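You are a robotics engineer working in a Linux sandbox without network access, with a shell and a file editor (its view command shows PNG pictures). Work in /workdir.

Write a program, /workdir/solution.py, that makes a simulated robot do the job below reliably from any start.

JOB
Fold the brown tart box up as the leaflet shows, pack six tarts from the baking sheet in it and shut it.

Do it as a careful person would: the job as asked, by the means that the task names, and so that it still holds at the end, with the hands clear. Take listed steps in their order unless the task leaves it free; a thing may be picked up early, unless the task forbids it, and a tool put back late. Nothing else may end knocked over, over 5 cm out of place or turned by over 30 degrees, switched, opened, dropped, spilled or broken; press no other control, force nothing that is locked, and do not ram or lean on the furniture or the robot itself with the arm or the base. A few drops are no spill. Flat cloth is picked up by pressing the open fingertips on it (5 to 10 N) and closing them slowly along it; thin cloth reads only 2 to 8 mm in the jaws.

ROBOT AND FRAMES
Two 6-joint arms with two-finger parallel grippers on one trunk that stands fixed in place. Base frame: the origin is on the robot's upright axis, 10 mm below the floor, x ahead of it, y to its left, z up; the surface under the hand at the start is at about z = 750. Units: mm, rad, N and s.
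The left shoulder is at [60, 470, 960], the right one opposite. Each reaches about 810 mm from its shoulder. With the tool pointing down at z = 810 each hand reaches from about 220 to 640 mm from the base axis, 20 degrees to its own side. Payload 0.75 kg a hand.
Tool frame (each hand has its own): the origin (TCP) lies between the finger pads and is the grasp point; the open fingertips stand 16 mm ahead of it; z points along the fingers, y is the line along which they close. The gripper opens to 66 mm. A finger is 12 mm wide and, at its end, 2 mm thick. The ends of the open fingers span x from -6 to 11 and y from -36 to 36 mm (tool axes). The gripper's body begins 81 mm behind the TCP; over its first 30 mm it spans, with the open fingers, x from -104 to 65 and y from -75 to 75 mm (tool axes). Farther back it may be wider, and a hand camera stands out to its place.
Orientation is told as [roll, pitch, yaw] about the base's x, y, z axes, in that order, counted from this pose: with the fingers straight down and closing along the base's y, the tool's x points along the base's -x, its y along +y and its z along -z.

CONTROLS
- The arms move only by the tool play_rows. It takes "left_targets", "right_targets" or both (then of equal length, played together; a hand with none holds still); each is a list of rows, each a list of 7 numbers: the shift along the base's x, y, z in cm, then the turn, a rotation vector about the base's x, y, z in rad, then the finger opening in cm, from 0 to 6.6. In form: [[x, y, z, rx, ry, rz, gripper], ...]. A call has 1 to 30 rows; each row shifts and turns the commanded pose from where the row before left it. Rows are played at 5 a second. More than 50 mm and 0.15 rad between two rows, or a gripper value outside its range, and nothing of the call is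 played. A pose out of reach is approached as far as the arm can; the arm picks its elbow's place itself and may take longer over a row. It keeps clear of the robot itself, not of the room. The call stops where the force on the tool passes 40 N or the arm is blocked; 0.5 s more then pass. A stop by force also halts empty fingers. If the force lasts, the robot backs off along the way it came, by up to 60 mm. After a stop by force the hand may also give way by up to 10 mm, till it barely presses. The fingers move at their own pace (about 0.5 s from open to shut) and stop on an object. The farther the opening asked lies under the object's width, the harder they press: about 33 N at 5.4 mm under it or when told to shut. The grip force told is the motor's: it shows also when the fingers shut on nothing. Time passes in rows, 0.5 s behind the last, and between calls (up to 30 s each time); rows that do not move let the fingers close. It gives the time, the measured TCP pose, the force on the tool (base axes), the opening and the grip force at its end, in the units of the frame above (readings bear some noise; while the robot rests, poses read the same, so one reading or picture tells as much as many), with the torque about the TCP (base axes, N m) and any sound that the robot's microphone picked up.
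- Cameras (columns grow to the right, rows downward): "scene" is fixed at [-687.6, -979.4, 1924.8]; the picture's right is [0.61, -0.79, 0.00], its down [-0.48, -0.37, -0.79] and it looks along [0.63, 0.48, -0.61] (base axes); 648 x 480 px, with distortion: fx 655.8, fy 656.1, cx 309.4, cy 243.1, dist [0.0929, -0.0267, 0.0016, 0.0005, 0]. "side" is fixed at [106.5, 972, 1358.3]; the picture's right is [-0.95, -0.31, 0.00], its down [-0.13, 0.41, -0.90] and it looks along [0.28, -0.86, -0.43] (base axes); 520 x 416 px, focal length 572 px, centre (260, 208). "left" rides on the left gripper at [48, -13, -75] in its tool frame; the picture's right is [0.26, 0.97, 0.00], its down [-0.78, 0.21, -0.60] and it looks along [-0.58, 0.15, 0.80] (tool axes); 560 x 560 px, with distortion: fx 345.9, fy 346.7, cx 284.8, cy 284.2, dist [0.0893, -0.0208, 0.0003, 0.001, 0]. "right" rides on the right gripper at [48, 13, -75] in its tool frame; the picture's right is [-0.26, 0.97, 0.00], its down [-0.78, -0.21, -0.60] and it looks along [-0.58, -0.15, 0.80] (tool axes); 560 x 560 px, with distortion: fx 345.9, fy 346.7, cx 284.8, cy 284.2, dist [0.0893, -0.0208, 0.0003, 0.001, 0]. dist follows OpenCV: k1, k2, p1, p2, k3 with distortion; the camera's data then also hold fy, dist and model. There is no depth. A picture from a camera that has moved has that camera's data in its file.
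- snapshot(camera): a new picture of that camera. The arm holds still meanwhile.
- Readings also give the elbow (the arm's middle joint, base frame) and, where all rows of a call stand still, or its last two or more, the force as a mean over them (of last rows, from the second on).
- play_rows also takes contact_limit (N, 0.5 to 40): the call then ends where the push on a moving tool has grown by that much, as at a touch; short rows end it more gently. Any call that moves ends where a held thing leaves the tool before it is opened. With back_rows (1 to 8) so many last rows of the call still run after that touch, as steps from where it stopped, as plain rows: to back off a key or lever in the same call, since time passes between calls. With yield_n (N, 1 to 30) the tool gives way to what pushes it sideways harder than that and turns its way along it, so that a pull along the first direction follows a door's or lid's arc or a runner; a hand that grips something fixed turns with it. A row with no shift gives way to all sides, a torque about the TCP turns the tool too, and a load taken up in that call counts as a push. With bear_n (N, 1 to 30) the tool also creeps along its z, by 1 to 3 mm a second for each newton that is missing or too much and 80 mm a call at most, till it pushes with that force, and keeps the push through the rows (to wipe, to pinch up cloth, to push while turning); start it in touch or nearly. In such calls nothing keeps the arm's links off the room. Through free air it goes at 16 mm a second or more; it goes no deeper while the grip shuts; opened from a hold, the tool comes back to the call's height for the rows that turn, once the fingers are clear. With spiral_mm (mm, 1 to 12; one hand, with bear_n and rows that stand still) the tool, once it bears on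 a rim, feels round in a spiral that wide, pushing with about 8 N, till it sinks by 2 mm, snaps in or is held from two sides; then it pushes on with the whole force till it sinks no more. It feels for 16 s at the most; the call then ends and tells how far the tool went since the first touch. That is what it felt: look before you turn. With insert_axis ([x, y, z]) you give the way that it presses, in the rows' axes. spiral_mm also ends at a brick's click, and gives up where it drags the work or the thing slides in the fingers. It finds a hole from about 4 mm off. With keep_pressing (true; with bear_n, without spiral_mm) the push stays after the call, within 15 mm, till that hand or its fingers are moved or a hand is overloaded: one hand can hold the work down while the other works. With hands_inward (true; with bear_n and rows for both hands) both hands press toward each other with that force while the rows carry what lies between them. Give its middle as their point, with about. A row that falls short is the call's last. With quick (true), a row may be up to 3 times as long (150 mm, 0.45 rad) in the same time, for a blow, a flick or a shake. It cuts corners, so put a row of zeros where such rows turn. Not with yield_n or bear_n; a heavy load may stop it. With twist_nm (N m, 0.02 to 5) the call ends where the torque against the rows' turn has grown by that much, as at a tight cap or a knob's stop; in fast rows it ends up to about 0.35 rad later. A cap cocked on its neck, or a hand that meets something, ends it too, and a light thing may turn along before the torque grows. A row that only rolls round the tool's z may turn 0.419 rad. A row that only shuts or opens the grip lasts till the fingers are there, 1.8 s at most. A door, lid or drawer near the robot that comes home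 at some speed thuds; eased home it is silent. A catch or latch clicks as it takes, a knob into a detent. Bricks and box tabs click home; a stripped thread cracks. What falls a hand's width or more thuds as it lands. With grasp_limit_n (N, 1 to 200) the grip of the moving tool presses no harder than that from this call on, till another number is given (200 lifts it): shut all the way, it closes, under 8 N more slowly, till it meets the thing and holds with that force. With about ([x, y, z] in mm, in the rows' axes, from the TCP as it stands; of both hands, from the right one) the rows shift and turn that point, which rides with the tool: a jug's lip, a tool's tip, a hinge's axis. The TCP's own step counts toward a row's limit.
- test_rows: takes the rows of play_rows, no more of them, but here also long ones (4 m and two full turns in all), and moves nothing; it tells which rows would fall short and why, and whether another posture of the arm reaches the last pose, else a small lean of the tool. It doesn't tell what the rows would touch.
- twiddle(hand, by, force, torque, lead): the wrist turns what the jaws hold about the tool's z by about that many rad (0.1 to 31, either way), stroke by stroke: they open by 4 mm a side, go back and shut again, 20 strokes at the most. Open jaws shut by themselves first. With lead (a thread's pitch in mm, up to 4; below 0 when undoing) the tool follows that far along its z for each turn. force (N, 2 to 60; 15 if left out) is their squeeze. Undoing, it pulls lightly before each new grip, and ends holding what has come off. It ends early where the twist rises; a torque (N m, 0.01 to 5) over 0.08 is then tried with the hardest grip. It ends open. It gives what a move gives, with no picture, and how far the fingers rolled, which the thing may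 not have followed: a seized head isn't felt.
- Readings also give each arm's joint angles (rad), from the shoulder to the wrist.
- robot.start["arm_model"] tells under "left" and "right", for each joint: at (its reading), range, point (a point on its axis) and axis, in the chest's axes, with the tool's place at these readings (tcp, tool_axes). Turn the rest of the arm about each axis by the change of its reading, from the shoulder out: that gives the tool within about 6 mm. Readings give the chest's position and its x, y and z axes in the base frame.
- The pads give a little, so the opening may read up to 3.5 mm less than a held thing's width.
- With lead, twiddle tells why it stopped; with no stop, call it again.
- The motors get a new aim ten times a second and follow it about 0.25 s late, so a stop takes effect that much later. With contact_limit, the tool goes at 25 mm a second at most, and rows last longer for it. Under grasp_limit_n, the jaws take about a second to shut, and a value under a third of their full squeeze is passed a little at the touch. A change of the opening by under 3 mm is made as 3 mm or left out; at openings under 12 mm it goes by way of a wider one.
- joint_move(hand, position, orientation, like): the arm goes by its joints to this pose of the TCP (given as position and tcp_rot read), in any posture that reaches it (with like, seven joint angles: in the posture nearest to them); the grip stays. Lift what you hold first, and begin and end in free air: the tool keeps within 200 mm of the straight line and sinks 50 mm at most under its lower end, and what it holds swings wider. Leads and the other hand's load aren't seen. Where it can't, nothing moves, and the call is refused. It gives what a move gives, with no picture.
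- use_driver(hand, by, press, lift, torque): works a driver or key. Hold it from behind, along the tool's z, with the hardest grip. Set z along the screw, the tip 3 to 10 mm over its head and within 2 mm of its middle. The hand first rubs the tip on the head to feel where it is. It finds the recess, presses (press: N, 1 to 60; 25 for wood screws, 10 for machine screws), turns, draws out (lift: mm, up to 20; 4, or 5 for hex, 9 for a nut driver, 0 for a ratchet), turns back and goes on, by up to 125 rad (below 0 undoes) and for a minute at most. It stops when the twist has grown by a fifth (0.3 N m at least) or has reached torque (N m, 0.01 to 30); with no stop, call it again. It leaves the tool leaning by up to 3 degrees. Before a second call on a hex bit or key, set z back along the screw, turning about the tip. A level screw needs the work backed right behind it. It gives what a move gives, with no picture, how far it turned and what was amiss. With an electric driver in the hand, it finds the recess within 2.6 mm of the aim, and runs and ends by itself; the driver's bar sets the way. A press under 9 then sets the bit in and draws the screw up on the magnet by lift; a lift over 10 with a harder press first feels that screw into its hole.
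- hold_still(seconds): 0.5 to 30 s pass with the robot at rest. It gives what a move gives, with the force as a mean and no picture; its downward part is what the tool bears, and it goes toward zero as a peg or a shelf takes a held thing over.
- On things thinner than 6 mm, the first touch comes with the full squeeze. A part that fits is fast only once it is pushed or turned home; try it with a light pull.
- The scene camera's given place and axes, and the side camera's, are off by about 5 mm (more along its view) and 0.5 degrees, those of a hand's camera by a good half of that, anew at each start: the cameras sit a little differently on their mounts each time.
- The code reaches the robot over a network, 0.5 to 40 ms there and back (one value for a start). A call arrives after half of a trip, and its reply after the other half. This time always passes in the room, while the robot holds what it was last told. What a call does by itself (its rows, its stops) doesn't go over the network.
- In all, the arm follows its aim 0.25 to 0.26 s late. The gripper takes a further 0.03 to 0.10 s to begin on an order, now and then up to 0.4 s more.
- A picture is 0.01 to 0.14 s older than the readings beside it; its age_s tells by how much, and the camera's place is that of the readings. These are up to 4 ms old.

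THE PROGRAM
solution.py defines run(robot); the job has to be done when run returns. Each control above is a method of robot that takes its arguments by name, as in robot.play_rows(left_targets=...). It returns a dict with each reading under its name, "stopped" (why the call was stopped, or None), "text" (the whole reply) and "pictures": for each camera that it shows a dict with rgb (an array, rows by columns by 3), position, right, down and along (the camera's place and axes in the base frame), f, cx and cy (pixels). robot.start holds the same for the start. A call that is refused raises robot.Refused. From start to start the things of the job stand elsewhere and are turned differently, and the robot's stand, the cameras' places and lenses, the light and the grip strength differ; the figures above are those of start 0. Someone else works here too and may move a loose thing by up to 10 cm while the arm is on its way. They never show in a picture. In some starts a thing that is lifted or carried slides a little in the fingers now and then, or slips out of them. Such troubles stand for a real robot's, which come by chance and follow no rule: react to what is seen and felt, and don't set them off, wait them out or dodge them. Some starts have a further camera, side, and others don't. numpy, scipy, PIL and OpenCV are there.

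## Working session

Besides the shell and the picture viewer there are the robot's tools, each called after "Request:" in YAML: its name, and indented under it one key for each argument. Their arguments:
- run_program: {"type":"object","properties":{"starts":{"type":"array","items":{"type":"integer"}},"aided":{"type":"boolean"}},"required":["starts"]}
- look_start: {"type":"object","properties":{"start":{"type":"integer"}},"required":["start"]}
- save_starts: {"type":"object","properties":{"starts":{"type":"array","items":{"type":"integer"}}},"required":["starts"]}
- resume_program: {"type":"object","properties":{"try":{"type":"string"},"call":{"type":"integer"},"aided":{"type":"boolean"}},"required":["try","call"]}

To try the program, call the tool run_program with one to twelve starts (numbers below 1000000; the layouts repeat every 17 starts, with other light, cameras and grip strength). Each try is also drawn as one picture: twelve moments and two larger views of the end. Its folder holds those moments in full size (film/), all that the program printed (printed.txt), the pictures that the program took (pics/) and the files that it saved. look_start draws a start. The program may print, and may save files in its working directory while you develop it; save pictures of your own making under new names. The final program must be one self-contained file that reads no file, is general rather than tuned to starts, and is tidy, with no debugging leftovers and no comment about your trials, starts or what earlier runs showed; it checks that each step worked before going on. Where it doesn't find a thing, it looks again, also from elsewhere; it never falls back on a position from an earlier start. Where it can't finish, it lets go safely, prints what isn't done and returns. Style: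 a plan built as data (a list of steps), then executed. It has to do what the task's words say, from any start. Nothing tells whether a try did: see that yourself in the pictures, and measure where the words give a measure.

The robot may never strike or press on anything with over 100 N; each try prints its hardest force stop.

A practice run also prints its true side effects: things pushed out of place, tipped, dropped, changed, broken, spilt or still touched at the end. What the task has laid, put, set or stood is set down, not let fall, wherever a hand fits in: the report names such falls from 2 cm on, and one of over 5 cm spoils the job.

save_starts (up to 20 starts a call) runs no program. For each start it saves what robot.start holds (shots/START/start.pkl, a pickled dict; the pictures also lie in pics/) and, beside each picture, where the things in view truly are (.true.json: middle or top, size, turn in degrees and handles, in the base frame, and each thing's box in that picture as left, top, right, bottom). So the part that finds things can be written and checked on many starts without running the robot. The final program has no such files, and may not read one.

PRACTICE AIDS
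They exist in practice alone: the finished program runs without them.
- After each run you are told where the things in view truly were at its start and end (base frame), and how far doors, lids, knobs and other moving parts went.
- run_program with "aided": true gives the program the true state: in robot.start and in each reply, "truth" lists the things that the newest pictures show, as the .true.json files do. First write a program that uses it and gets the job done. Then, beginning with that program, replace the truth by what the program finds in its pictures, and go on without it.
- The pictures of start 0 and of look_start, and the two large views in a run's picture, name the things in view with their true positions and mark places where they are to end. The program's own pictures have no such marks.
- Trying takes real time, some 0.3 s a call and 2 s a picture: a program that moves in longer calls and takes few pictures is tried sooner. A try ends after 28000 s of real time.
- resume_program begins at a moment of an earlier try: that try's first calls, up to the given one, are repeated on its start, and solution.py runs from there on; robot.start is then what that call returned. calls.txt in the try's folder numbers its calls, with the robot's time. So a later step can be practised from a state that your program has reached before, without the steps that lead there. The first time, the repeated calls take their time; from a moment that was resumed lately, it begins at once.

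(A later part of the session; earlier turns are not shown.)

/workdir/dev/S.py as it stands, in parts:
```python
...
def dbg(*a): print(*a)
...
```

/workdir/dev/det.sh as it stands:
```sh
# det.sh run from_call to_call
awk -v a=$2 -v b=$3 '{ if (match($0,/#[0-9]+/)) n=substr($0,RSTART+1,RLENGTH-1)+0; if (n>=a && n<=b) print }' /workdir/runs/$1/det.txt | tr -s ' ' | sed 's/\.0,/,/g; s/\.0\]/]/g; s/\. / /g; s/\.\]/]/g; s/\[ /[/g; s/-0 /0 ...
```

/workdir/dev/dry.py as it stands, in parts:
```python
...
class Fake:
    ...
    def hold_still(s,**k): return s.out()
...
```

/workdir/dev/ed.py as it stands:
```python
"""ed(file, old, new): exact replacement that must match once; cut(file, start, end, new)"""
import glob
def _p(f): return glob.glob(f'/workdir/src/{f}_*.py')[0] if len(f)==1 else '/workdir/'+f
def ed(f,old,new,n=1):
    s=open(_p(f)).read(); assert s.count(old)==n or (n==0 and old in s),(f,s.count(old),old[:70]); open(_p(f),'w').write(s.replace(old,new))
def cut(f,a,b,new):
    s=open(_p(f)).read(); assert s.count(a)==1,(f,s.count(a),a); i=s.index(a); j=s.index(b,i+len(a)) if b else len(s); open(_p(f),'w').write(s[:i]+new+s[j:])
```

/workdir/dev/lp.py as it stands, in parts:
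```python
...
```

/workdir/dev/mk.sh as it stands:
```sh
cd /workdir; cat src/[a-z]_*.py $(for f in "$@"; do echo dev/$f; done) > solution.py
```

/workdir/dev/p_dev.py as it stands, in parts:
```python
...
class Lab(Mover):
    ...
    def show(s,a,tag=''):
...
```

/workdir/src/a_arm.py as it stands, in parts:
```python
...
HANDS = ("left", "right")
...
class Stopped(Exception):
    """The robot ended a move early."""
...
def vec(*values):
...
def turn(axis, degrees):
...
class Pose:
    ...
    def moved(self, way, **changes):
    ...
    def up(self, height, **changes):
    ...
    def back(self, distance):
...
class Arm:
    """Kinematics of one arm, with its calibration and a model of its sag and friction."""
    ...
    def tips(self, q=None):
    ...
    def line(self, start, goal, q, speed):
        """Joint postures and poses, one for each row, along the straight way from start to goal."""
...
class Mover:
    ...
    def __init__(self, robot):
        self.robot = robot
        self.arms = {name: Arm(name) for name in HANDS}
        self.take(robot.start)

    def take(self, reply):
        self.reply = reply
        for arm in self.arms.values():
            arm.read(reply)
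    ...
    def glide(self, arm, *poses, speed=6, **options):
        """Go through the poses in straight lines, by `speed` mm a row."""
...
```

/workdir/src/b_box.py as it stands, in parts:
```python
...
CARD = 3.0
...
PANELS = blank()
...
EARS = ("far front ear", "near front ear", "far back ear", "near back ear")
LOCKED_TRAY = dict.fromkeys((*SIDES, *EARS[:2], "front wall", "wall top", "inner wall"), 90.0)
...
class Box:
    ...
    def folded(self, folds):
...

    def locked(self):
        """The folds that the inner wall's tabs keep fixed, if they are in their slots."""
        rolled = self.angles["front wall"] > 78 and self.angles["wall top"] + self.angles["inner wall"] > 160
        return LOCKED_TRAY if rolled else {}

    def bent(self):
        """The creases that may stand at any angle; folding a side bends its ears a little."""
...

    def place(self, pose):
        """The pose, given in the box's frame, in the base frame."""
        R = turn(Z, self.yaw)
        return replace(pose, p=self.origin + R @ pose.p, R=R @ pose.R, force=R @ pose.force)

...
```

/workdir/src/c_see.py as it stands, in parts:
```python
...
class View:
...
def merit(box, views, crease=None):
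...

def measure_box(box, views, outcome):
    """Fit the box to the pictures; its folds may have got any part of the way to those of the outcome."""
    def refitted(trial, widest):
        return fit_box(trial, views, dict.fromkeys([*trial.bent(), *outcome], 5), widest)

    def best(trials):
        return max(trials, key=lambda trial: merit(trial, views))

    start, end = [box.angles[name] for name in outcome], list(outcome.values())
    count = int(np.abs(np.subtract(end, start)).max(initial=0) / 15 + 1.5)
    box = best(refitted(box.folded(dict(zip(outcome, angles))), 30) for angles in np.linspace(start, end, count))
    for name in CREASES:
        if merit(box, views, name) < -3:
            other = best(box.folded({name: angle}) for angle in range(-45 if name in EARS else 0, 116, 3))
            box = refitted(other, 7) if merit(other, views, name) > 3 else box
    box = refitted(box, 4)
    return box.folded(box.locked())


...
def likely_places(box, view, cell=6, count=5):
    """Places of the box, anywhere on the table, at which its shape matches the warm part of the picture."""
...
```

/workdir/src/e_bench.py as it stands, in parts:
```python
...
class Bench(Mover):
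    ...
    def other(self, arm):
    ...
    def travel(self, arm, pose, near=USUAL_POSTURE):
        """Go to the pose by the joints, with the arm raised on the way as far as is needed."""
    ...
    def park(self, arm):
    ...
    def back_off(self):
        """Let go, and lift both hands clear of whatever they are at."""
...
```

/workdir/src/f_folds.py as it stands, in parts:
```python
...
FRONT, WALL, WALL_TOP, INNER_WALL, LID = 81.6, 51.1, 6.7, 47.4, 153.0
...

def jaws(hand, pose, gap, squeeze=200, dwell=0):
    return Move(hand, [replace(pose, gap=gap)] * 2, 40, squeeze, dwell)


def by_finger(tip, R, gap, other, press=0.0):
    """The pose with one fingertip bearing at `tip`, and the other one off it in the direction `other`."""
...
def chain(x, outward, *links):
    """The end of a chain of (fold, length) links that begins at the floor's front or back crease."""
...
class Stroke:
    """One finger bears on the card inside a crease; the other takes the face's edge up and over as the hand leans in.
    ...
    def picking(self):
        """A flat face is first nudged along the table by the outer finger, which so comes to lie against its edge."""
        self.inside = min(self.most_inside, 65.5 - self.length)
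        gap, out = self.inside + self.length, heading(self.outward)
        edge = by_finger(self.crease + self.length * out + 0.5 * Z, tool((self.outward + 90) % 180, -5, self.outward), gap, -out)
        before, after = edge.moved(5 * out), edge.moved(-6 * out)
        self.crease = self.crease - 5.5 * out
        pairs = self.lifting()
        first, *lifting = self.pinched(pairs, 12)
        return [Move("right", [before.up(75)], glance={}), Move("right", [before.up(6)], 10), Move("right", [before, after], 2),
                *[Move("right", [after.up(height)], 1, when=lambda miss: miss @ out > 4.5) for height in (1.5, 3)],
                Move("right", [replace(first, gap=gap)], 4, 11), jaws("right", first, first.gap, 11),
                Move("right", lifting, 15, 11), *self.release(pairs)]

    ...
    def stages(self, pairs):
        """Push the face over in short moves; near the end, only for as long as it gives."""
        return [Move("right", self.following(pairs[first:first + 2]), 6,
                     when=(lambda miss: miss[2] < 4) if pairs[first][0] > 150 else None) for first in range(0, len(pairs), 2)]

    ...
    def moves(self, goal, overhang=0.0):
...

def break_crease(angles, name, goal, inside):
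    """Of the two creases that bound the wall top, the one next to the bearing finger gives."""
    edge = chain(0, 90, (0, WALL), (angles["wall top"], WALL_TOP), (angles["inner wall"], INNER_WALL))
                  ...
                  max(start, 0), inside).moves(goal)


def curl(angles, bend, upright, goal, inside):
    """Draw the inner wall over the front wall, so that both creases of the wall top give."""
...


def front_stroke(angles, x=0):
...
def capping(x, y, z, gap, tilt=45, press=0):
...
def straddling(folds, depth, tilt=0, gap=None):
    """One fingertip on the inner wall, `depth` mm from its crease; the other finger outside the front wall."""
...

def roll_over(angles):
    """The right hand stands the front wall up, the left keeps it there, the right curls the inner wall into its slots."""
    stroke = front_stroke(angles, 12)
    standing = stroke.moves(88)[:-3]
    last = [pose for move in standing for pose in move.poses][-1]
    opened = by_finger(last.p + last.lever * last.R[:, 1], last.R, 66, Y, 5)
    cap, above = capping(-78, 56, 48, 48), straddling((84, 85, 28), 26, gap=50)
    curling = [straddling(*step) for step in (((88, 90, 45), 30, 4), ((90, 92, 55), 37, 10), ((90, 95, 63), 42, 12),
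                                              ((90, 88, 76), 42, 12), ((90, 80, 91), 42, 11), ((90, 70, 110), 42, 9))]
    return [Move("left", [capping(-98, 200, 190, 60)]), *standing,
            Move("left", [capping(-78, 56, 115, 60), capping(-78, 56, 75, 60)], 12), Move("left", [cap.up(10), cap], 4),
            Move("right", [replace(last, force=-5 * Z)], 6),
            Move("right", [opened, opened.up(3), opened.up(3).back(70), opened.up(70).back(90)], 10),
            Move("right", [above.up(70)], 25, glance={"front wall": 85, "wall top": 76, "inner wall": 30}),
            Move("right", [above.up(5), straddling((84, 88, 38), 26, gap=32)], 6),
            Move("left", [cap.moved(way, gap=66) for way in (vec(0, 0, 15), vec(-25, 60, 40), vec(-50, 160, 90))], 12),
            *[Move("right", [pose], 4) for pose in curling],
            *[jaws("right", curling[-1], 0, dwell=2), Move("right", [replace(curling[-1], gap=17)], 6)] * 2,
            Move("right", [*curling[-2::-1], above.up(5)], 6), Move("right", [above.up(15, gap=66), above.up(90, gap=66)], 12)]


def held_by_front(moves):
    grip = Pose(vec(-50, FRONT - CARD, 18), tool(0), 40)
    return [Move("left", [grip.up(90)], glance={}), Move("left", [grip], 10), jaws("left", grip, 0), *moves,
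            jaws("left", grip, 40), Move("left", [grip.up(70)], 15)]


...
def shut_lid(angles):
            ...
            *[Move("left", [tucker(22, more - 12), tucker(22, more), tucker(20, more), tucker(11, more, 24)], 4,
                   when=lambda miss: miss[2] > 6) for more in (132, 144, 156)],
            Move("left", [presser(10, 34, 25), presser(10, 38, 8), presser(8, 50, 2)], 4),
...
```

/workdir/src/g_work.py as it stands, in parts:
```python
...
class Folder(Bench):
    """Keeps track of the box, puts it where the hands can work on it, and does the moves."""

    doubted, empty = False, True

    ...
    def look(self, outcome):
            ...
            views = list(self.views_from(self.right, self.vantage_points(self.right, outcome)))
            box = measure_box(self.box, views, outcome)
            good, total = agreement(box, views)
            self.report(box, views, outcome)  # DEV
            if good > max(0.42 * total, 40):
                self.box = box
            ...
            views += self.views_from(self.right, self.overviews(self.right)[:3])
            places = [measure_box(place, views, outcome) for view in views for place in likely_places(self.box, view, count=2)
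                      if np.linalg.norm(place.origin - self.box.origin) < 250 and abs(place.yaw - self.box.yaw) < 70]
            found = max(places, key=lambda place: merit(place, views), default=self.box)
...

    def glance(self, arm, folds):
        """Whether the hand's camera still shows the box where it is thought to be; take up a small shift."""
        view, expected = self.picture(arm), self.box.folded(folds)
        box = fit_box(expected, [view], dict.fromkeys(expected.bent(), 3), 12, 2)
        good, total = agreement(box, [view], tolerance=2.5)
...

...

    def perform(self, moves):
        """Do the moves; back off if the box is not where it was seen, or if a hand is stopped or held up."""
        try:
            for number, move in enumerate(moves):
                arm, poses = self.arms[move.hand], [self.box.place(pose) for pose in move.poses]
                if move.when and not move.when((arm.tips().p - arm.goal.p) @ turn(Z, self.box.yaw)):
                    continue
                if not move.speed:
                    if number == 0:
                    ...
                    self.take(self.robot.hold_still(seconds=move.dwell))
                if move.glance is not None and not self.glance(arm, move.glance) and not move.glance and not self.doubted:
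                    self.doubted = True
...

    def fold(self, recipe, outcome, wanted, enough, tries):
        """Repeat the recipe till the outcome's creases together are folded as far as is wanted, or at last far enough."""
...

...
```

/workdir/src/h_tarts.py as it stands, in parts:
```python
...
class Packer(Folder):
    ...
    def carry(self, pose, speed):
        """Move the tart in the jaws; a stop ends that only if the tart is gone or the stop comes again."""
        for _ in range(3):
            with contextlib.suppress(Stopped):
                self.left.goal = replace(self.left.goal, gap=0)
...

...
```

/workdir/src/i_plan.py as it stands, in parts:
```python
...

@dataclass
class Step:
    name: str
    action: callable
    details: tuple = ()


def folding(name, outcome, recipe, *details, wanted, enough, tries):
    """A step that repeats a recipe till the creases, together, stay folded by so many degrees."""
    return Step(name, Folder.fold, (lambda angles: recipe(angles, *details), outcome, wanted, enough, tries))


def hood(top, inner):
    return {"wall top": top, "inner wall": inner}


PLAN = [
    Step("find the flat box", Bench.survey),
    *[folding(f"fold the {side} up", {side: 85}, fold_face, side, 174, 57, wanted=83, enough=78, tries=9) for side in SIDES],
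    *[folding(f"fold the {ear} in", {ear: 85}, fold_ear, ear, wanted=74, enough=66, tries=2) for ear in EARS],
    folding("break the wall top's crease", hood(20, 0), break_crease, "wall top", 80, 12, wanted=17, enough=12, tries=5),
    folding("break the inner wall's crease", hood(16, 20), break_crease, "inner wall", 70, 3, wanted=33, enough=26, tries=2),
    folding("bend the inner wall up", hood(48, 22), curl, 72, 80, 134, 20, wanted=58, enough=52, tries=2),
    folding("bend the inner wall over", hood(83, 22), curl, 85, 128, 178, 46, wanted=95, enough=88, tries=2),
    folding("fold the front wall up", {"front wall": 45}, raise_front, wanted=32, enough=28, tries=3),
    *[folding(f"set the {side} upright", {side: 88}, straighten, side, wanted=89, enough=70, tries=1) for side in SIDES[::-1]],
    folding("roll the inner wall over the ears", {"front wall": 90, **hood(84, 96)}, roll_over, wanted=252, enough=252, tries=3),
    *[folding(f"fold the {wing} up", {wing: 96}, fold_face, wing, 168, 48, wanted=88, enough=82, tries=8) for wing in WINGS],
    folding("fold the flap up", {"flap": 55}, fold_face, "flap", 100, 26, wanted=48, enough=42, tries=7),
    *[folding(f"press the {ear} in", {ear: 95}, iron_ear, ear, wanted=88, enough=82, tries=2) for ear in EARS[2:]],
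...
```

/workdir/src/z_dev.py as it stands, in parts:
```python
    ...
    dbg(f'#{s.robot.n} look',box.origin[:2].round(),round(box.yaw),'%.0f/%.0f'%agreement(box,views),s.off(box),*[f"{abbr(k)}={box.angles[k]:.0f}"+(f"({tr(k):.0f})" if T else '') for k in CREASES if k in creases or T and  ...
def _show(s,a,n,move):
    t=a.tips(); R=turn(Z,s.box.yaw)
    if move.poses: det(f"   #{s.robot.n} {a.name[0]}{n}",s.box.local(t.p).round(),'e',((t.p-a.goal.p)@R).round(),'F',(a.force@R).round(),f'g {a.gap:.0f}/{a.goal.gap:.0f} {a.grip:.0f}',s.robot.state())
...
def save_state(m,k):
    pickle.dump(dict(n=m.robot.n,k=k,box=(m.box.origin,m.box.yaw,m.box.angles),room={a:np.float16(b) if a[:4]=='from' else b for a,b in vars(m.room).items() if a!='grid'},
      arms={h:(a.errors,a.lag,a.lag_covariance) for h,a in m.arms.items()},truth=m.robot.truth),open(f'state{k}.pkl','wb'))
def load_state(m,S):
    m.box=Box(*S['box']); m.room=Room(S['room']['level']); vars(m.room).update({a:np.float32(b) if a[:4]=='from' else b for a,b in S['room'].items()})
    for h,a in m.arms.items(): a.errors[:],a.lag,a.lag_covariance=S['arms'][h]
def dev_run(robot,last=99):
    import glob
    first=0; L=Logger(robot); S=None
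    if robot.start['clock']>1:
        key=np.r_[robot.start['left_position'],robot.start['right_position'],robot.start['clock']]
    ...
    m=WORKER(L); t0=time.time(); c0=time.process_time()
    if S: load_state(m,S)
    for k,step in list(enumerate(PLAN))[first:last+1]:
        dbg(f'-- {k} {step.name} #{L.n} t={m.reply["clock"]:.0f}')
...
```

```bash
cd /workdir/dev && python3 - <<'E'
from ed import *
ed('a','''        self.arms = {name: Arm(name) for name in HANDS}
        self.take(robot.start)

    def take(self, reply):
        self.reply = reply
''','''        self.arms, self.clicks = {name: Arm(name) for name in HANDS}, 0
        self.take(robot.start)

    def take(self, reply):
        self.reply = reply
        self.clicks += sum(line.count("click") for line in reply["text"].splitlines() if line.startswith("heard"))
''')
cut('b','    def locked(self):','    def place(self, pose)','''    def bent(self, locked):
        """The creases that may stand at any angle; folding a side bends its ears a little."""
        return [name for name, panel in PANELS.items() if name not in locked
                and (self.angles[name] > 5 or name in EARS and self.angles[panel.parent] > 60)]

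''')
ed('c','def measure_box(box, views, outcome):','def measure_box(box, views, outcome, locked):')
ed('c','trial.bent()','trial.bent(locked)')
ed('c','        if merit(box, views, name) < -3:','        if name not in locked and merit(box, views, name) < -3:')
ed('c','''    box = refitted(box, 4)
    return box.folded(box.locked())''','''    return refitted(box, 4)''')
ed('g','    doubted, empty = False, True','    doubted, empty, locked = False, True, ()')
ed('g','''        for _ in range(3):
            views = list''','''        for needed in (0.76, 0.68, 0.58, 0.48):
            views = list''')
ed('g','measure_box(self.box, views, outcome)','measure_box(self.box, views, outcome, self.locked)')
ed('g','max(0.42 * total, 40)','max(needed * total, 40)')
ed('g','''            places = [measure_box(place, views, outcome) for view in views for place in likely_places(self.box, view, count=2)
''','''            places = [measure_box(place, views, outcome, self.locked)
                      for view in views for place in likely_places(self.box, view, count=2)
''')
ed('g','expected.bent()','expected.bent(self.locked)')
ed('g','''        try:
            for number, move in enumerate(moves):''','''        self.clicks = 0
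        try:
            for number, move in enumerate(moves):''')
ed('g','''                if move.when and not move.when((arm.tips().p - arm.goal.p) @ turn(Z, self.box.yaw)):
                    continue
''','''                if move.when and not move.when(Felt((arm.tips().p - arm.goal.p) @ turn(Z, self.box.yaw), arm.gap, self.clicks)):
                    continue
''')
ed('g',' and not move.glance and not self.doubted',' and not self.doubted')
cut('g','    def perform(self, moves):','    def fold(self','''    def do(self, move):
        arm, poses = self.arms[move.hand], [self.box.place(pose) for pose in move.poses]
        if not move.speed:
            self.travel(arm, *poses)
        elif poses:
            self.glide(arm, *poses, speed=move.speed, grasp_limit_n=move.squeeze)
        self.show(arm, move)  # DEV
        if move.speed and np.linalg.norm(arm.tips().p - arm.goal.p) > 22:
            raise Stopped("the hand is held up")
        if move.dwell:
            self.take(self.robot.hold_still(seconds=move.dwell))
        if move.glance is not None and not self.glance(arm, move.glance) and not self.doubted:
            self.doubted = True
            raise Stopped("the box has moved")

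    def perform(self, moves):
        """Do the moves; back off if the box is not where it was seen, or if a hand is stopped or held up."""
        self.clicks, called_for = 0, {None: True}
        try:
            self.park(self.other(self.arms[moves[0].hand]))
            for move in moves:
                self.number = moves.index(move) if False else [m is move for m in moves].index(True)  # DEV
                arm = self.arms[move.hand]
                if move.when not in called_for:
                    miss = (arm.tips().p - arm.goal.p) @ turn(Z, self.box.yaw)
                    called_for[move.when] = move.when(Felt(miss, arm.gap, self.clicks))
                if called_for[move.when]:
                    self.do(move)
            self.doubted = False
        except (Stopped, Unreachable) as why:
            dbg('  !! back off:', repr(why))  # DEV
            self.back_off()

    def lock(self, folds):
        """Take these folds as fixed from now on."""
        self.box, self.locked = self.box.folded(folds), tuple(folds)

''')
cut('f','@dataclass\nclass Move:','def jaws(','''@dataclass
class Move:
    """A hand goes through poses in the box's frame by `speed` mm a row, or finds its own way if that is 0.
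    It then waits for `dwell` s; with `glance`, the folds as they are by then, it checks the box's place."""
    hand: str
    poses: list
    speed: float = 0
    squeeze: float = 200
    dwell: float = 0
    glance: dict = None
    when: callable = None


@dataclass
class Felt:
    """How far a hand is off its last pose, its opening, and how many clicks have been heard."""
    miss: np.ndarray
    gap: float
    clicks: int


def provided(condition, *moves):
    """Moves that are done only if what their first hand has felt by then meets the condition."""
    return [replace(move, when=condition) for move in moves]


''')
ed('f','''*[Move("right", [after.up(height)], 1, when=lambda miss: miss @ out > 4.5) for height in (1.5, 3)],''',
 '''*[Move("right", [after.up(height)], 1, when=lambda felt: felt.miss @ out > 4.5) for height in (1.5, 3)],''')
ed('f','(lambda miss: miss[2] < 4)','(lambda felt: felt.miss[2] < 4)')
ed('f','when=lambda miss: miss[2] > 6','when=lambda felt: felt.miss[2] > 6')
cut('f','def break_crease(','def curl(','''def break_wall_top(angles):
    """Lift the inner wall's edge, with the bearing finger behind both creases of the wall top."""
    edge = chain(0, 90, (0, WALL), (angles["wall top"], WALL_TOP), (angles["inner wall"], INNER_WALL))
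    start = np.degrees(np.arctan2(edge[2] - CARD / 2, edge[1] - FRONT - WALL))
    return Stroke(PANELS["wall top"].crease, 90, WALL_TOP + INNER_WALL, max(start, 0), 12).moves(80)


def break_inner_wall(angles):
    """Lift the inner wall's edge while the bearing finger keeps the wall top flat."""
    start = angles["wall top"] + angles["inner wall"] - 12
    return Stroke(PANELS["inner wall"].crease, 90, INNER_WALL, max(start, 8), 0.5).moves(70)


''')
cut('f','def roll_over(','def held_by_front(','''def roll_over(angles):
    """The right hand stands the front wall up, the left keeps it there, the right curls the inner wall into its slots.
    If the tabs do not click, the left hand presses the wall's top down."""
    stroke = front_stroke(angles, 12)
    standing = stroke.moves(88)[:-3]
    last = [pose for move in standing for pose in move.poses][-1]
    opened = by_finger(last.p + last.lever * last.R[:, 1], last.R, 66, Y, 5)
    cap, ridge, above = capping(-78, 68, 51, 34, press=15), capping(-60, 69, 49, 22, press=24), straddling((84, 85, 28), 26, gap=50)
    curling = [straddling(*step) for step in (((88, 90, 45), 30, 4), ((90, 92, 55), 37, 10), ((90, 95, 63), 42, 12),
                                              ((90, 88, 76), 42, 12), ((90, 80, 91), 42, 11), ((90, 70, 110), 42, 9))]
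    pinch, ease = jaws("right", curling[-1], 0, dwell=2), Move("right", [replace(curling[-1], gap=17)] * 3, 6)
    leave = Move("left", [cap.up(0).moved(way, gap=66) for way in (vec(0, 0, 15), vec(-25, 60, 40), vec(-50, 160, 90))], 12)
    return [Move("left", [capping(-98, 200, 190, 60)]), *standing,
            Move("left", [capping(-78, 60, 115, 56), capping(-78, 60, 75, 56)], 12), Move("left", [cap.up(10), cap.up(0), cap], 4),
            Move("right", [replace(last, force=-5 * Z)], 6),
            Move("right", [opened, opened.up(3), opened.up(3).back(70), opened.up(70).back(90)], 10),
            Move("right", [above.up(70)], 25, glance={"front wall": 85, "wall top": 70, "inner wall": 45}),
            Move("right", [above.up(5), straddling((84, 88, 38), 26, gap=32)], 6), Move("left", [cap.up(5)], 6), leave,
            *[Move("right", [pose], 4) for pose in curling], pinch, ease,
            *provided(lambda felt: felt.clicks < 2 and felt.gap < 20,
                      jaws("right", curling[-1], 0), Move("left", [ridge.up(40, gap=40), ridge.up(15)], 12),
                      Move("left", [ridge.up(0), ridge], 4), ease, pinch, ease, Move("left", [ridge.up(10)], 6), leave),
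            Move("right", [*curling[-2::-1], above.up(5)], 6), Move("right", [above.up(15, gap=66), above.up(90, gap=66)], 12)]


''')
cut('i','    folding("break the wall top','    folding("fold the front wall up"','''    folding("break the wall top's crease", hood(20, 0), break_wall_top, wanted=17, enough=12, tries=7),
    folding("break the inner wall's crease", hood(12, 32), break_inner_wall, wanted=41, enough=26, tries=4),
    folding("bend the inner wall up", hood(40, 32), curl, 60, 80, 126, 22, wanted=58, enough=52, tries=2),
    folding("bend the inner wall over", hood(56, 32), curl, 60, 120, 156, 42, wanted=82, enough=76, tries=2),
''')
ed('i','''enough=252, tries=3),
''','''enough=252, tries=3),
    Step("take the tray as locked", Folder.lock, (LOCKED_TRAY,)),
''')
ed('z','def _show(s,a,n,move):\n    t=a.tips();','def _show(s,a,move):\n    n=s.number; t=a.tips();')
ed('z',"    if S: load_state(m,S)\n","""    if S:
        load_state(m,S)
        if 'next' in S: first=[s.name for s in PLAN].index(S['next'])
        elif first>14: first+=1
        if first>15: m.lock(LOCKED_TRAY)
        if first>22: m.empty=False
""")
ed('z',"dict(n=m.robot.n,k=k,","dict(n=m.robot.n,k=k,next=PLAN[min(k,len(PLAN)-1)].name,")
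E
cat > r5.py <<'E'
def run(robot): dev_run(robot,14)
E
cat t4.py; grep -n "locked\|bent(" S.py t*.py v.py | head
```

```text
"""offline: walk through the plan with nominal angles, print the placements"""
from S import *
import S
S.dbg=lambda *a:None
side=[20,33,55,83]; SEQ={1:[{'far side':a} for a in side],2:[{'near side':a} for a in side],**{3+i:[{e:82}] for i,e in enumerate(EARS)},
7:[{'wall top':12},{'wall top':18}],8:[{'inner wall':9},{'inner wall':18}],9:[{'wall top':48,'inner wall':22}],10:[{'wall top':83}],11:[{'front wall':17},{'front wall':38}],12:[{}],13:[{}],
14:[{'front wall':90,'wall top':83,'inner wall':97,'far side':90,'near side':90}],15:[{'far wing':a} for a in (22,40,65,96)],16:[{'near wing':a} for a in (22,40,65,96)],17:[{'flap':a} for a in (22,40,55)],18:[{}],19:[{}],20:[{'back wall':36}],21:[{}]}
for d in sys.argv[1:] or SURVEYS:
    m=offline(d,None if d in SURVEYS else 1); out=[d[4:],f'({m.box.origin[0]:.0f},{m.box.origin[1]:.0f},{m.box.yaw:.0f})']; t0=time.time()
    def perform(way): p=m.aimed_at; m.box=Box(p.origin,p.yaw,m.box.angles); out.append(f'{k}:({p.origin[0]:.0f},{p.origin[1]:.0f},{p.yaw:.0f})')
    m.perform=perform; m.look=lambda *a:None
    for k,step in enumerate(s for s in PLAN if s.action in (Folder.fold,Bench.survey)):
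        least=99
        for ch in SEQ.get(k,[]):
            try: mv=m.prepare(step.details[0])
            except Failed: mv=step.details[0](m.box.angles)
            least=min(least,m.margin(mv,m.box)); m.box.angles.update(ch)
        if least<8: out.append(f'[{k}!{least:.0f}]')
    out.append(f'pack {m.margin(m.bring_near(),m.box):.0f}')
    S.dbg=lambda *a:out.append(f'{a[2]}{a[3]}'.replace(' ','')) if 'grips' in a[0] else None
    V=surveyed(d)[1]; T=np.unique([t['centre'] for v in V for t in v.truth if t['name']=='tart'],axis=0); T[:,2]=m.room.level+25; T=T[np.argsort(-np.linalg.norm(T-m.left.shoulder,axis=1))]
    for i,s in enumerate(m.box.origin+SLOTS@turn(Z,m.box.yaw).T):
        try: m.grips(T[i],s,np.delete(T,i,0))
        except Unreachable: out.append('UNR')
        T[i]=s
    print(out[0],*out[-9:],round(time.time()-t0),'s')
```

```bash
cd /workdir && sh dev/mk.sh r5.py && cd dev && sed -i "s/8:\[{'inner wall':9},{'inner wall':18}\],9:\[{'wall top':48,'inner wall':22}\],10:\[{'wall top':83}\]/8:[{'inner wall':9},{'inner wall':18},{'inner wall':25}],9:[{'wall top':40,'inner wall':30}],10:[{'wall top':56}]/" t4.py && timeout 500 python3 t4.py 066_start8
```

```text
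Traceback (most recent call last):
  File "/workdir/dev/t4.py", line 9, in <module>
    m=offline(d,None if d in SURVEYS else 1); out=[d[4:],f'({m.box.origin[0]:.0f},{m.box.origin[1]:.0f},{m.box.yaw:.0f})']; t0=time.time()
  File "/workdir/dev/S.py", line 48, in offline
    m=(cls or Packer)(FakeRobot(d))
  File "/workdir/src/e_bench.py", line 27, in __init__
    super().__init__(robot)
    ~~~~~~~~~~~~~~~~^^^^^^^
  File "/workdir/src/a_arm.py", line 244, in __init__
    self.take(robot.start)
    ~~~~~~~~~^^^^^^^^^^^^^
  File "/workdir/src/a_arm.py", line 248, in take
    self.clicks += sum(line.count("click") for line in reply["text"].splitlines() if line.startswith("heard"))
                                                       ~~~~~^^^^^^^^
KeyError: 'text'
```

Request:
resume_program:
  try: "066_start7"
  call: 610
  aided: true

```text
start 7: the program ran to its end; ended at 1717 s after 251 calls; force stops 0; side effects: none; picture: runs/067_start7/film.png
truly, at the start (base frame, mm): brown tart box middle [359.0, -227.0, 742.0], turned -173.0 degrees; tart middle [471.0, 154.0, 755.0], turned -17.0 degrees; brown tart box inside top [359.0, -229.0, 743.0], turned -173.0 degrees; tart middle [420.0, 87.0, 755.0], turned -91.0 degrees; tart middle [453.0, 274.0, 755.0], turned 20.0 degrees; tart middle [401.0, 207.0, 755.0], turned -54.0 degrees; tart middle [350.0, 140.0, 755.0], turned -128.0 degrees; tart middle [523.0, 220.0, 755.0], turned 57.0 degrees; baking sheet middle [436.0, 180.0, 745.0], turned -38.0 degrees; brown tart box wall top middle [343.0, -92.0, 742.0], turned to -0.0 degrees (shut 90.0, open 0.0); brown tart box inner wall middle [340.0, -64.0, 742.0], turned to -0.0 degrees (shut 90.0, open 0.0); brown tart box front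 wall middle [347.0, -121.0, 742.0], turned to -0.0 degrees (shut 90.0, open 0.0); brown tart box left front ear middle [478.0, -105.0, 742.0], turned to -0.0 degrees (shut 90.0, open 0.0); brown tart box right front ear middle [216.0, -136.0, 742.0], turned to -0.0 degrees (shut 90.0, open 0.0); brown tart box left side middle [491.0, -212.0, 742.0], turned to 0.0 degrees (shut 90.0, open 0.0); brown tart box right side middle [228.0, -243.0, 742.0], turned to 0.0 degrees (shut 90.0, open 0.0)
truly, at the end (base frame, mm): brown tart box middle [335.0, -185.0, 742.0], turned 174.0 degrees; tart middle [471.0, 154.0, 755.0], turned -17.0 degrees; brown tart box inside top [335.0, -187.0, 743.0], turned 174.0 degrees; tart middle [420.0, 87.0, 755.0], turned -91.0 degrees; tart middle [453.0, 274.0, 755.0], turned 20.0 degrees; tart middle [401.0, 207.0, 755.0], turned -54.0 degrees; tart middle [350.0, 140.0, 755.0], turned -128.0 degrees; tart middle [523.0, 220.0, 755.0], turned 57.0 degrees; brown tart box wall top middle [344.0, -107.0, 793.0], turned to 81.3 degrees (shut 90.0, open 0.0); brown tart box inner wall middle [344.0, -111.0, 769.0], turned to 97.8 degrees (shut 90.0, open 0.0); brown tart box front wall middle [344.0, -104.0, 767.0], turned to 89.5 degrees (shut 90.0, open 0.0); brown tart box left front ear middle [421.0, -116.0, 768.0], turned to 89.6 degrees (shut 90.0, open 0.0); brown tart box right front ear middle [268.0, -98.0, 767.0], turned to 89.6 degrees (shut 90.0, open 0.0); brown tart box left side middle [442.0, -197.0, 767.0], turned to 88.8 degrees (shut 90.0, open 0.0); brown tart box right side middle [230.0, -173.0, 767.0], turned to 91.0 degrees (shut 90.0, open 0.0); brown tart box left back ear middle [404.0, -277.0, 768.0],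 turned to 79.5 degrees (shut 90.0, open 0.0)
truly, parts that move: brown tart box wall top turns from 90 (shut) to 0 (open) degrees: -0 at the start, -0 to 81.8 on the way, 81.3 at the end; brown tart box inner wall turns from 90 (shut) to 0 (open) degrees: -0 at the start, -0 to 126.4 on the way, 97.8 at the end; brown tart box front wall turns from 90 (shut) to 0 (open) degrees: -0 at the start, -1.1 to 90.6 on the way, 89.5 at the end; brown tart box left front ear turns from 90 (shut) to 0 (open) degrees: -0 at the start, -28 to 134.4 on the way, 89.6 at the end; brown tart box right front ear turns from 90 (shut) to 0 (open) degrees: -0 at the start, -72.9 to 149.4 on the way, 89.6 at the end; brown tart box left side turns from 90 (shut) to 0 (open) degrees: 0 at the start, 0 to 147 on the way, 88.8 at the end; brown tart box right side turns from 90 (shut) to 0 (open) degrees: 0 at the start, 0 to 160.2 on the way, 91 at the end; brown tart box back wall turns from 90 (shut) to 0 (open) degrees: -0 at the start, -0.5 to 0.1 on the way, -0 at the end
```

Request:
resume_program:
  try: "066_start8"
  call: 387
  aided: true

```text
start 8: the program ran to its end; ended at 1551 s after 401 calls; force stops 1, the hardest at 49 N; side effects: none; picture: runs/068_start8/film.png
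truly, at the start (base frame, mm): brown tart box middle [441.0, -288.0, 742.0], turned -169.0 degrees; tart middle [383.0, 31.0, 755.0], turned 153.0 degrees; brown tart box inside top [441.0, -290.0, 743.0], turned -169.0 degrees; tart middle [462.0, 38.0, 755.0], turned 79.0 degrees; tart middle [535.0, 128.0, 755.0], turned 42.0 degrees; tart middle [376.0, 115.0, 755.0], turned -170.0 degrees; tart middle [542.0, 45.0, 755.0], turned 5.0 degrees; tart middle [455.0, 122.0, 755.0], turned 116.0 degrees; baking sheet middle [459.0, 80.0, 746.0], turned 95.0 degrees; brown tart box inner wall middle [409.0, -127.0, 742.0], turned to -0.0 degrees (shut 90.0, open 0.0); brown tart box right front ear middle [290.0, -208.0, 742.0], turned to -0.0 degrees (shut 90.0, open 0.0); brown tart box wall top middle [414.0, -155.0, 742.0], turned to -0.0 degrees (shut 90.0, open 0.0); brown tart box front wall middle [420.0, -183.0, 742.0], turned to -0.0 degrees (shut 90.0, open 0.0); brown tart box right side middle [311.0, -314.0, 742.0], turned to 0.0 degrees (shut 90.0, open 0.0); brown tart box left front ear middle [550.0, -157.0, 742.0], turned to -0.0 degrees (shut 90.0, open 0.0); brown tart box right back ear middle [332.0, -418.0, 742.0], turned to 0.0 degrees (shut 90.0, open 0.0)
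truly, at the end (base frame, mm): brown tart box middle [365.0, -257.0, 742.0], turned 180.0 degrees; tart middle [383.0, 31.0, 755.0], turned 153.0 degrees; brown tart box inside top [365.0, -259.0, 744.0], turned 180.0 degrees; tart middle [462.0, 38.0, 755.0], turned 79.0 degrees; tart middle [535.0, 128.0, 755.0], turned 42.0 degrees; tart middle [376.0, 115.0, 755.0], turned -170.0 degrees; tart middle [542.0, 45.0, 755.0], turned 5.0 degrees; tart middle [455.0, 122.0, 755.0], turned 116.0 degrees; brown tart box wall top middle [366.0, -179.0, 793.0], turned to 85.4 degrees (shut 90.0, open 0.0); brown tart box inner wall middle [365.0, -182.0, 769.0], turned to 93.7 degrees (shut 90.0, open 0.0); brown tart box front wall middle [366.0, -175.0, 768.0], turned to 89.5 degrees (shut 90.0, open 0.0); brown tart box left front ear middle [443.0, -179.0, 768.0], turned to 89.6 degrees (shut 90.0, open 0.0); brown tart box right front ear middle [288.0, -178.0, 768.0], turned to 89.6 degrees (shut 90.0, open 0.0); brown tart box left side middle [472.0, -258.0, 768.0], turned to 89.5 degrees (shut 90.0, open 0.0); brown tart box right side middle [258.0, -257.0, 768.0], turned to 89.7 degrees (shut 90.0, open 0.0); brown tart box left back ear middle [443.0, -339.0, 768.0], turned to 82.7 degrees (shut 90.0, open 0.0)
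truly, parts that move: brown tart box inner wall turns from 90 (shut) to 0 (open) degrees: -0 at the start, -1 to 110.6 on the way, 93.7 at the end; brown tart box right front ear turns from 90 (shut) to 0 (open) degrees: -0 at the start, -62.1 to 150.7 on the way, 89.6 at the end; brown tart box wall top turns from 90 (shut) to 0 (open) degrees: -0 at the start, -0 to 94.4 on the way, 85.4 at the end; brown tart box front wall turns from 90 (shut) to 0 (open) degrees: -0 at the start, -4.3 to 90.6 on the way, 89.5 at the end; brown tart box right side turns from 90 (shut) to 0 (open) degrees: 0 at the start, 0 to 156.1 on the way, 89.7 at the end; brown tart box left front ear turns from 90 (shut) to 0 (open) degrees: -0 at the start, -32.9 to 139.3 on the way, 89.6 at the end; brown tart box right back ear turns from 90 (shut) to 0 (open) degrees: 0 at the start, -62.1 to 146 on the way, 82.4 at the end; brown tart box back wall turns from 90 (shut) to 0 (open) degrees: -0 at the start, -0.1 to 0.3 on the way, -0.1 at the end
```

```bash
cd /workdir; python3 dev/sum.py 067 | cut -c1-700; python3 dev/sum.py 068 | cut -c1-600
```

```text
== 067_start7
14#614: c1=52 c2=38 c3=74; c1=52 c2=39 c3=74; gl10/92 BACK('the box has moved') c1=52 c2=43(39) c3=74; gl13/87 #781 right hand out of reach, approached as f BACK('the arm fell short') c1=60(52) c2=40 c3=68(74) OFF(3.,-23.,-0) 188/680; c1=52 c2=40 c3=74; #848 heard: click, click c1=90 c2=74(81) c3=98; end #861 t=1716 real 646 cpu 24
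== 068_start8
8#391: c2=24(13) c3=-4(8); c2=25(11) c3=-1(13); c2=30(11) c3=-1(20); c2=26(10) c3=6(22); 
9#455: c2=51(33) c3=14(37); 
10#479: c2=59(52) c3=30(37); 
11#503: #511!49N BACK c1=17 c2=45(52); c1=34; 
12#535: NS=90; 
13#550: FS=87; 
14#566: mv(-1000>24 408,-240,0) c1=31 c2=64(52) c3=24(33) OFF(-6.,-2.,0); gl10/44 BACK('the box has moved') c1=51 c2=67(52) c3=72(33) FFE=54(82) NFE=55(87); mv(-4>25 408,-240,0) c1=50 c2=46(52) c3=72(33) FFE=54(85) NFE=51(87) OFF(-6.,-1.,-0); gl1/77 BACK('the box has moved') c1=52 c2=45(52) c3=49(38) FFE=50(85) NFE=49(87) OFF(-6.,-4.,-0); mv(-1>25 392,-252,0) c1=51 c2=48(52) c3=38 FFE=54(85) NFE=54(87) OFF(-6.,-1.,0); gl5/70 BACK('the box has moved') c1=52 c2=41(52) c3=49(38) FFE=54(85) NFE=54(87) OFF(-6.,-2.,-0); gl1/79 BACK('the hand is held up') c1=60(52) c2=57(52) c3=80(30) FFE=63(85) FBE=
```

```bash
cd /workdir && sh dev/det.sh 067_start7 621 660 | cut -c1-125; echo; sh dev/det.sh 067_start7 730 742 | cut -c1-125; echo;  sh dev/det.sh 067_start7 838 853 | cut -c1-125
```

```text
 #621 r3 [12 88 2] e [0 0 1] F [-6 -5 14] g 66/65 0 
 #622 r4 [12 90 2] e [0 3 1] F [1 5 24] g 61/61 2 
 #623 r5 [11 83 10] e [-1 2 0] F [6 9 17] g 50/49 0 c1=70 FFE=86 NFE=89 FS=84
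 #624 r6 [9 78 18] e [-3 -1 -1] F [0 7 26] g 52/55 0 c1=83 FFE=88 box=(381,-257,2)
 #625 r7 [9 75 23] e [-3 -1 -2] F [4 11 26] g 53/57 0 c1=89 FFE=90 NFE=90
 #626 l8 [-80 82 50] e [-2 2 -5] F [-4 9 4] g 57/56 0 
 #627 l9 [-78 79 41] e [0 -1 2] F [-2 2 16] g 36/34 7 c2=13 c3=115 c1=90
 #628 r10 [11 75 24] e [-1 -1 0] F [0 0 14] g 55/57 0 c2=14
 #629 r11 [11 16 159] e [-1 0 -2] F [0 1 -5] g 66/66 0 c3=117
 #630 r12 [62 80 116] e [0 0 -1] F [-8 -6 0] g 50/50 0 
 glance [0.2 -2.3] 0.2 97/140 off [4 2] -0
 #633 r13 [62 72 41] e [0 -1 -1] F [1 1 3] g 32/32 0 c3=119
 #634 l14 [-79 81 43] e [-1 1 -1] F [0 0 -1] g 34/34 0 c2=13 c3=118 box=(381,-256,2)
 #635 l15 [-128 241 127] e [0 1 -2] F [4 -7 -4] g 66/66 0 
 #636 r16 [64 70 40] e [2 2 5] F [7 5 0] g 29/29 1 c3=120 FS=85 box=(382,-255,2)
 #637 r17 [66 71 34] e [4 2 9] F [3 3 5] g 28/32 16 c2=18 c3=125
 #638 r18 [68 73 25] e [6 1 8] F [1 1 13] g 29/29 3 c2=26 c3=126 FS=86 box=(382,-254,2)
#639 TEXT stopped in row 1 (right hand): the held thing left the tool; the commanded pose is now the measured one
 #640 r19 [66 76 19] e [4 2 3] F [4 3 7] g 26/25 4 c2=36 c3=125 FS=87 box=(381,-254,3)
#641 TEXT stopped in row 1 (right hand): the held thing left the tool; the commanded pose is now the measured one
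 #642 r20 [64 78 16] e [2 1 1] F [7 3 5] g 20/20 3 c2=46 c3=123 box=(380,-256,3)
 #643 r21 [63 78 14] e [1 -2 0] F [-5 -3 5] g 13/12 8 c2=53 c3=122 FS=88 box=(380,-257,3)
 #644 r22 [63 78 14] e [1 -2 0] F [-4 -2 7] g 10/0 26 c2=58 c1=91 box=(379,-258,3)
 #646 r23 [62 78 13] e [0 -1 -1] F [-4 -2 4] g 15/17 3 c2=51 c1=90 box=(379,-256,3)
 #647 r24 [62 79 13] e [0 -1 -1] F [-6 -3 6] g 10/0 26 c2=58 c1=91 box=(379,-258,3)
 #648 l25 [-60 77 53] e [0 0 -3] F [-6 9 4] g 22/22 0 c3=121
 #649 l26 [-62 76 39] e [-2 -1 -3] F [-1 -3 21] g 26/22 10 c2=60 c3=120 c1=90 box=(375,-255,2)
 #650 r27 [60 82 12] e [-2 2 -2] F [-3 0 -1] g 15/17 2 c2=63 c3=113 box=(372,-251,0,2)
 #651 r28 [59 82 12] e [-3 2 -2] F [-3 -1 1] g 10/0 25 c2=64 c3=116 box=(371,-250,-1)
 #653 r29 [60 80 12] e [-2 0 -2] F [-4 -2 1] g 17/17 4 c2=70 c3=104 box=(370,-251,-1,1)
 #654 l30 [-65 81 35] e [-5 5 -16] F [4 -8 -10] g 23/22 10 c2=69 c3=109 box=(369,-251,-1,5)
 #655 l31 [-129 240 126] e [-1 0 -3] F [3 -8 -5] g 66/66 0 c2=63 c3=112 box=(370,-249,0)
 #656 r32 [62 78 50] e [0 -2 -2] F [-8 -4 2] g 50/50 0 c2=40 c3=78 c1=73 FFE=88 NFE=89 box=(374,-249,1)
 #657 r33 [62 80 135] e [0 0 -3] F [2 1 -5] g 66/66 0 c2=38 c3=74 c1=52 FFE=84 NFE=88 FS=86 box=(374,-254,1)

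 #730 l9 [-78 80 37] e [0 0 -2] F [-3 1 14] g 36/34 7 c2=48 c3=87
 #731 r10 [12 74 24] e [0 -2 0] F [2 0 12] g 56/58 0 c2=52 c1=88 FFE=89 FS=86
 #732 r11 [11 15 159] e [-1 -1 -2] F [1 1 -5] g 66/66 0 c2=56 c3=93 box=(371,-248,-3,7)
 #733 r12 [61 80 117] e [-1 0 0] F [-9 -6 -1] g 50/50 0 c2=58 c3=100 c1=89 FS=87 box=(371,-247,-3,12)
 glance [1.9 0.1] 0.2 10/92 off [4 -3] 0
 !! back off: Stopped('the box has moved')

 #838 r21 [63 79 14] e [1 -1 0] F [9 8 -4] g 11/12 7 c2=60 c3=119
 #839 r22 [63 78 15] e [1 -1 1] F [8 7 1] g 10/0 27 box=(343,-187,-3,1)
 #841 r23 [62 79 14] e [0 0 0] F [8 7 -2] g 16/17 2 c2=58 c3=117 box=(343,-185,-3)
 #842 r24 [62 79 16] e [0 0 2] F [8 7 0] g 10/0 25 c2=60 c3=120 box=(342,-186,-3,1)
 #843 l25 [-59 77 55] e [1 0 -1] F [-2 4 3] g 22/22 0 
 #844 l26 [-61 76 39] e [-1 -1 -2] F [2 -6 21] g 26/22 9 c2=61 c3=118 box=(339,-184,-4)
 #845 r27 [60 82 15] e [-2 3 2] F [6 7 -2] g 18/17 0 c2=79 c3=100 FS=89 box=(334,-180,-7,4)
 #846 r28 [60 82 16] e [-2 2 2] F [3 4 0] g 11/0 27 c2=73 c3=107 box=(334,-178,-7)
#848 TEXT heard: click, click
 #848 r29 [60 82 16] e [-2 2 2] F [3 2 0] g 17/17 0 c2=82 c3=97 box=(334,-178,-7,1)
 #849 l30 [-63 79 43] e [-3 2 -8] F [6 -9 -8] g 24/22 8 c2=81 c3=98 box=(335,-181,-6,6)
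 #850 l31 [-129 241 127] e [-1 1 -2] F [4 -6 -5] g 66/66 0 box=(335,-181,-6)
 #851 r32 [61 79 50] e [-1 -1 -3] F [-7 -8 2] g 50/50 0 box=(335,-185,-6)
 #852 r33 [61 79 135] e [-1 -1 -2] F [2 1 -5] g 66/66 0 
```

```bash
cd /workdir && sh dev/det.sh 068_start8 588 599 | cut -c1-125; echo; sh dev/det.sh 068_start8 755 781 | cut -c1-125; echo; sh dev/det.sh 068_start8 508 512 | cut -c1-125
```

```text
 #588 r2 [12 102 13] e [0 -1 -1] F [1 1 3] g 66/66 0 
 #589 r3 [13 95 2] e [1 0 1] F [2 1 15] g 65/66 0 
 #590 r4 [12 96 1] e [0 2 0] F [-1 5 19] g 62/62 2 
 #591 r5 [8 78 16] e [-4 -1 -3] F [3 8 22] g 37/40 0 NFE=89 c2=50 c1=88 NS=88 FFE=91 FS=83 box=(413,-251,2)
 #592 l6 [-80 82 55] e [-2 2 0] F [-2 4 5] g 57/56 0 
 #593 l7 [-78 81 41] e [0 1 2] F [-5 9 17] g 37/34 5 NFE=90 c2=53 c1=89 FFE=94 FS=84
 #594 r8 [9 79 17] e [-3 0 -1] F [-2 0 11] g 39/40 0 c2=54
 #595 r9 [13 25 162] e [1 -1 0] F [0 1 -5] g 66/66 0 
 #596 r10 [61 79 117] e [-1 -1 0] F [-11 -7 -1] g 50/50 0 
 glance [0.1 -0.2] -0.0 10/44 off [-3 10] -1
 !! back off: Stopped('the box has moved')

 #757 r13 [63 72 42] e [1 -1 0] F [2 2 3] g 33/32 0 c3=39 c2=93 NS=90 FS=90
 #758 l14 [-80 78 51] e [-2 -2 7] F [4 -7 -6] g 34/34 0 c3=46 NFE=89 c2=85 c1=87 FFE=89 FS=89
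 #759 l15 [-129 240 132] e [-1 0 4] F [3 -8 -5] g 66/66 0 c2=84 c1=86
 #760 r16 [64 67 39] e [2 -1 4] F [8 5 0] g 30/29 0 c3=54 c2=81
 #761 r17 [65 66 29] e [3 -3 4] F [9 4 -2] g 31/32 3 c3=60 NFE=90 c2=87 c1=88 FFE=90
 #762 r18 [63 70 18] e [1 -2 2] F [3 1 7] g 29/29 2 c3=64 c2=94 c1=89 FS=90 box=(366,-257,1)
 #763 r19 [68 73 18] e [6 -1 3] F [-6 -4 6] g 26/25 6 c3=70 c2=90 c1=90 box=(369,-253,0)
 #764 r20 [68 74 19] e [6 -2 4] F [-3 -2 6] g 22/20 12 c3=85 c2=80
 #765 r21 [68 76 18] e [6 -3 4] F [-8 -6 9] g 14/12 12 c3=105 c2=69 box=(369,-254,0)
 #766 r22 [68 77 18] e [6 -2 4] F [-7 -5 5] g 10/0 21 c3=110 c2=70 box=(369,-255,0)
 #768 r23 [67 79 16] e [5 -1 3] F [-3 -3 2] g 17/17 0 c3=109 box=(369,-254,0)
 #769 r24 [67 79 16] e [5 -1 3] F [-7 -4 5] g 10/0 21 c3=111 c2=69
 #770 l25 [-63 79 56] e [-3 2 0] F [-4 9 4] g 22/22 0 c3=110 c2=70
 #771 l26 [-64 81 33] e [-4 5 -8] F [2 -5 18] g 27/22 10 c3=105 c2=75 box=(364,-249,-2)
#772 TEXT heard: click, click
 #772 r27 [65 81 16] e [3 1 2] F [0 2 2] g 20/17 11 c3=95 c2=86 box=(356,-248,-6,11)
 #773 r28 [65 81 16] e [3 1 2] F [-1 1 5] g 19/0 20 
 #775 r29 [65 81 16] e [3 2 2] F [0 1 4] g 19/17 10 box=(356,-248,-6,10)
 #776 l30 [-68 85 24] e [-8 8 -27] F [8 -17 -19] g 25/22 12 box=(357,-248,-5,12)
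 !! back off: Stopped('the hand is held up')
#777 TEXT stopped in row 2 (left hand): the held thing left the tool; the commanded pose is now the measured one

 #508 r2 [-1 100 4] e [-1 1 0] F [10 8 -3] g 66/66 0 box=(477,-321,-5)
 #509 r5 [-1 100 2] e [-1 0 1] F [4 7 18] g 66/66 0 
 #510 r6 [-2 102 2] e [-2 2 1] F [-4 3 18] g 61/59 5 
#511 TEXT stopped in row 17 (right hand): the force on the tool passed its limit at 49 N (the readings are from after the sto
 !! back off: Stopped('stopped in row 17 (right hand): the force on the tool passed its limit at 49 N (the readings are from 
```

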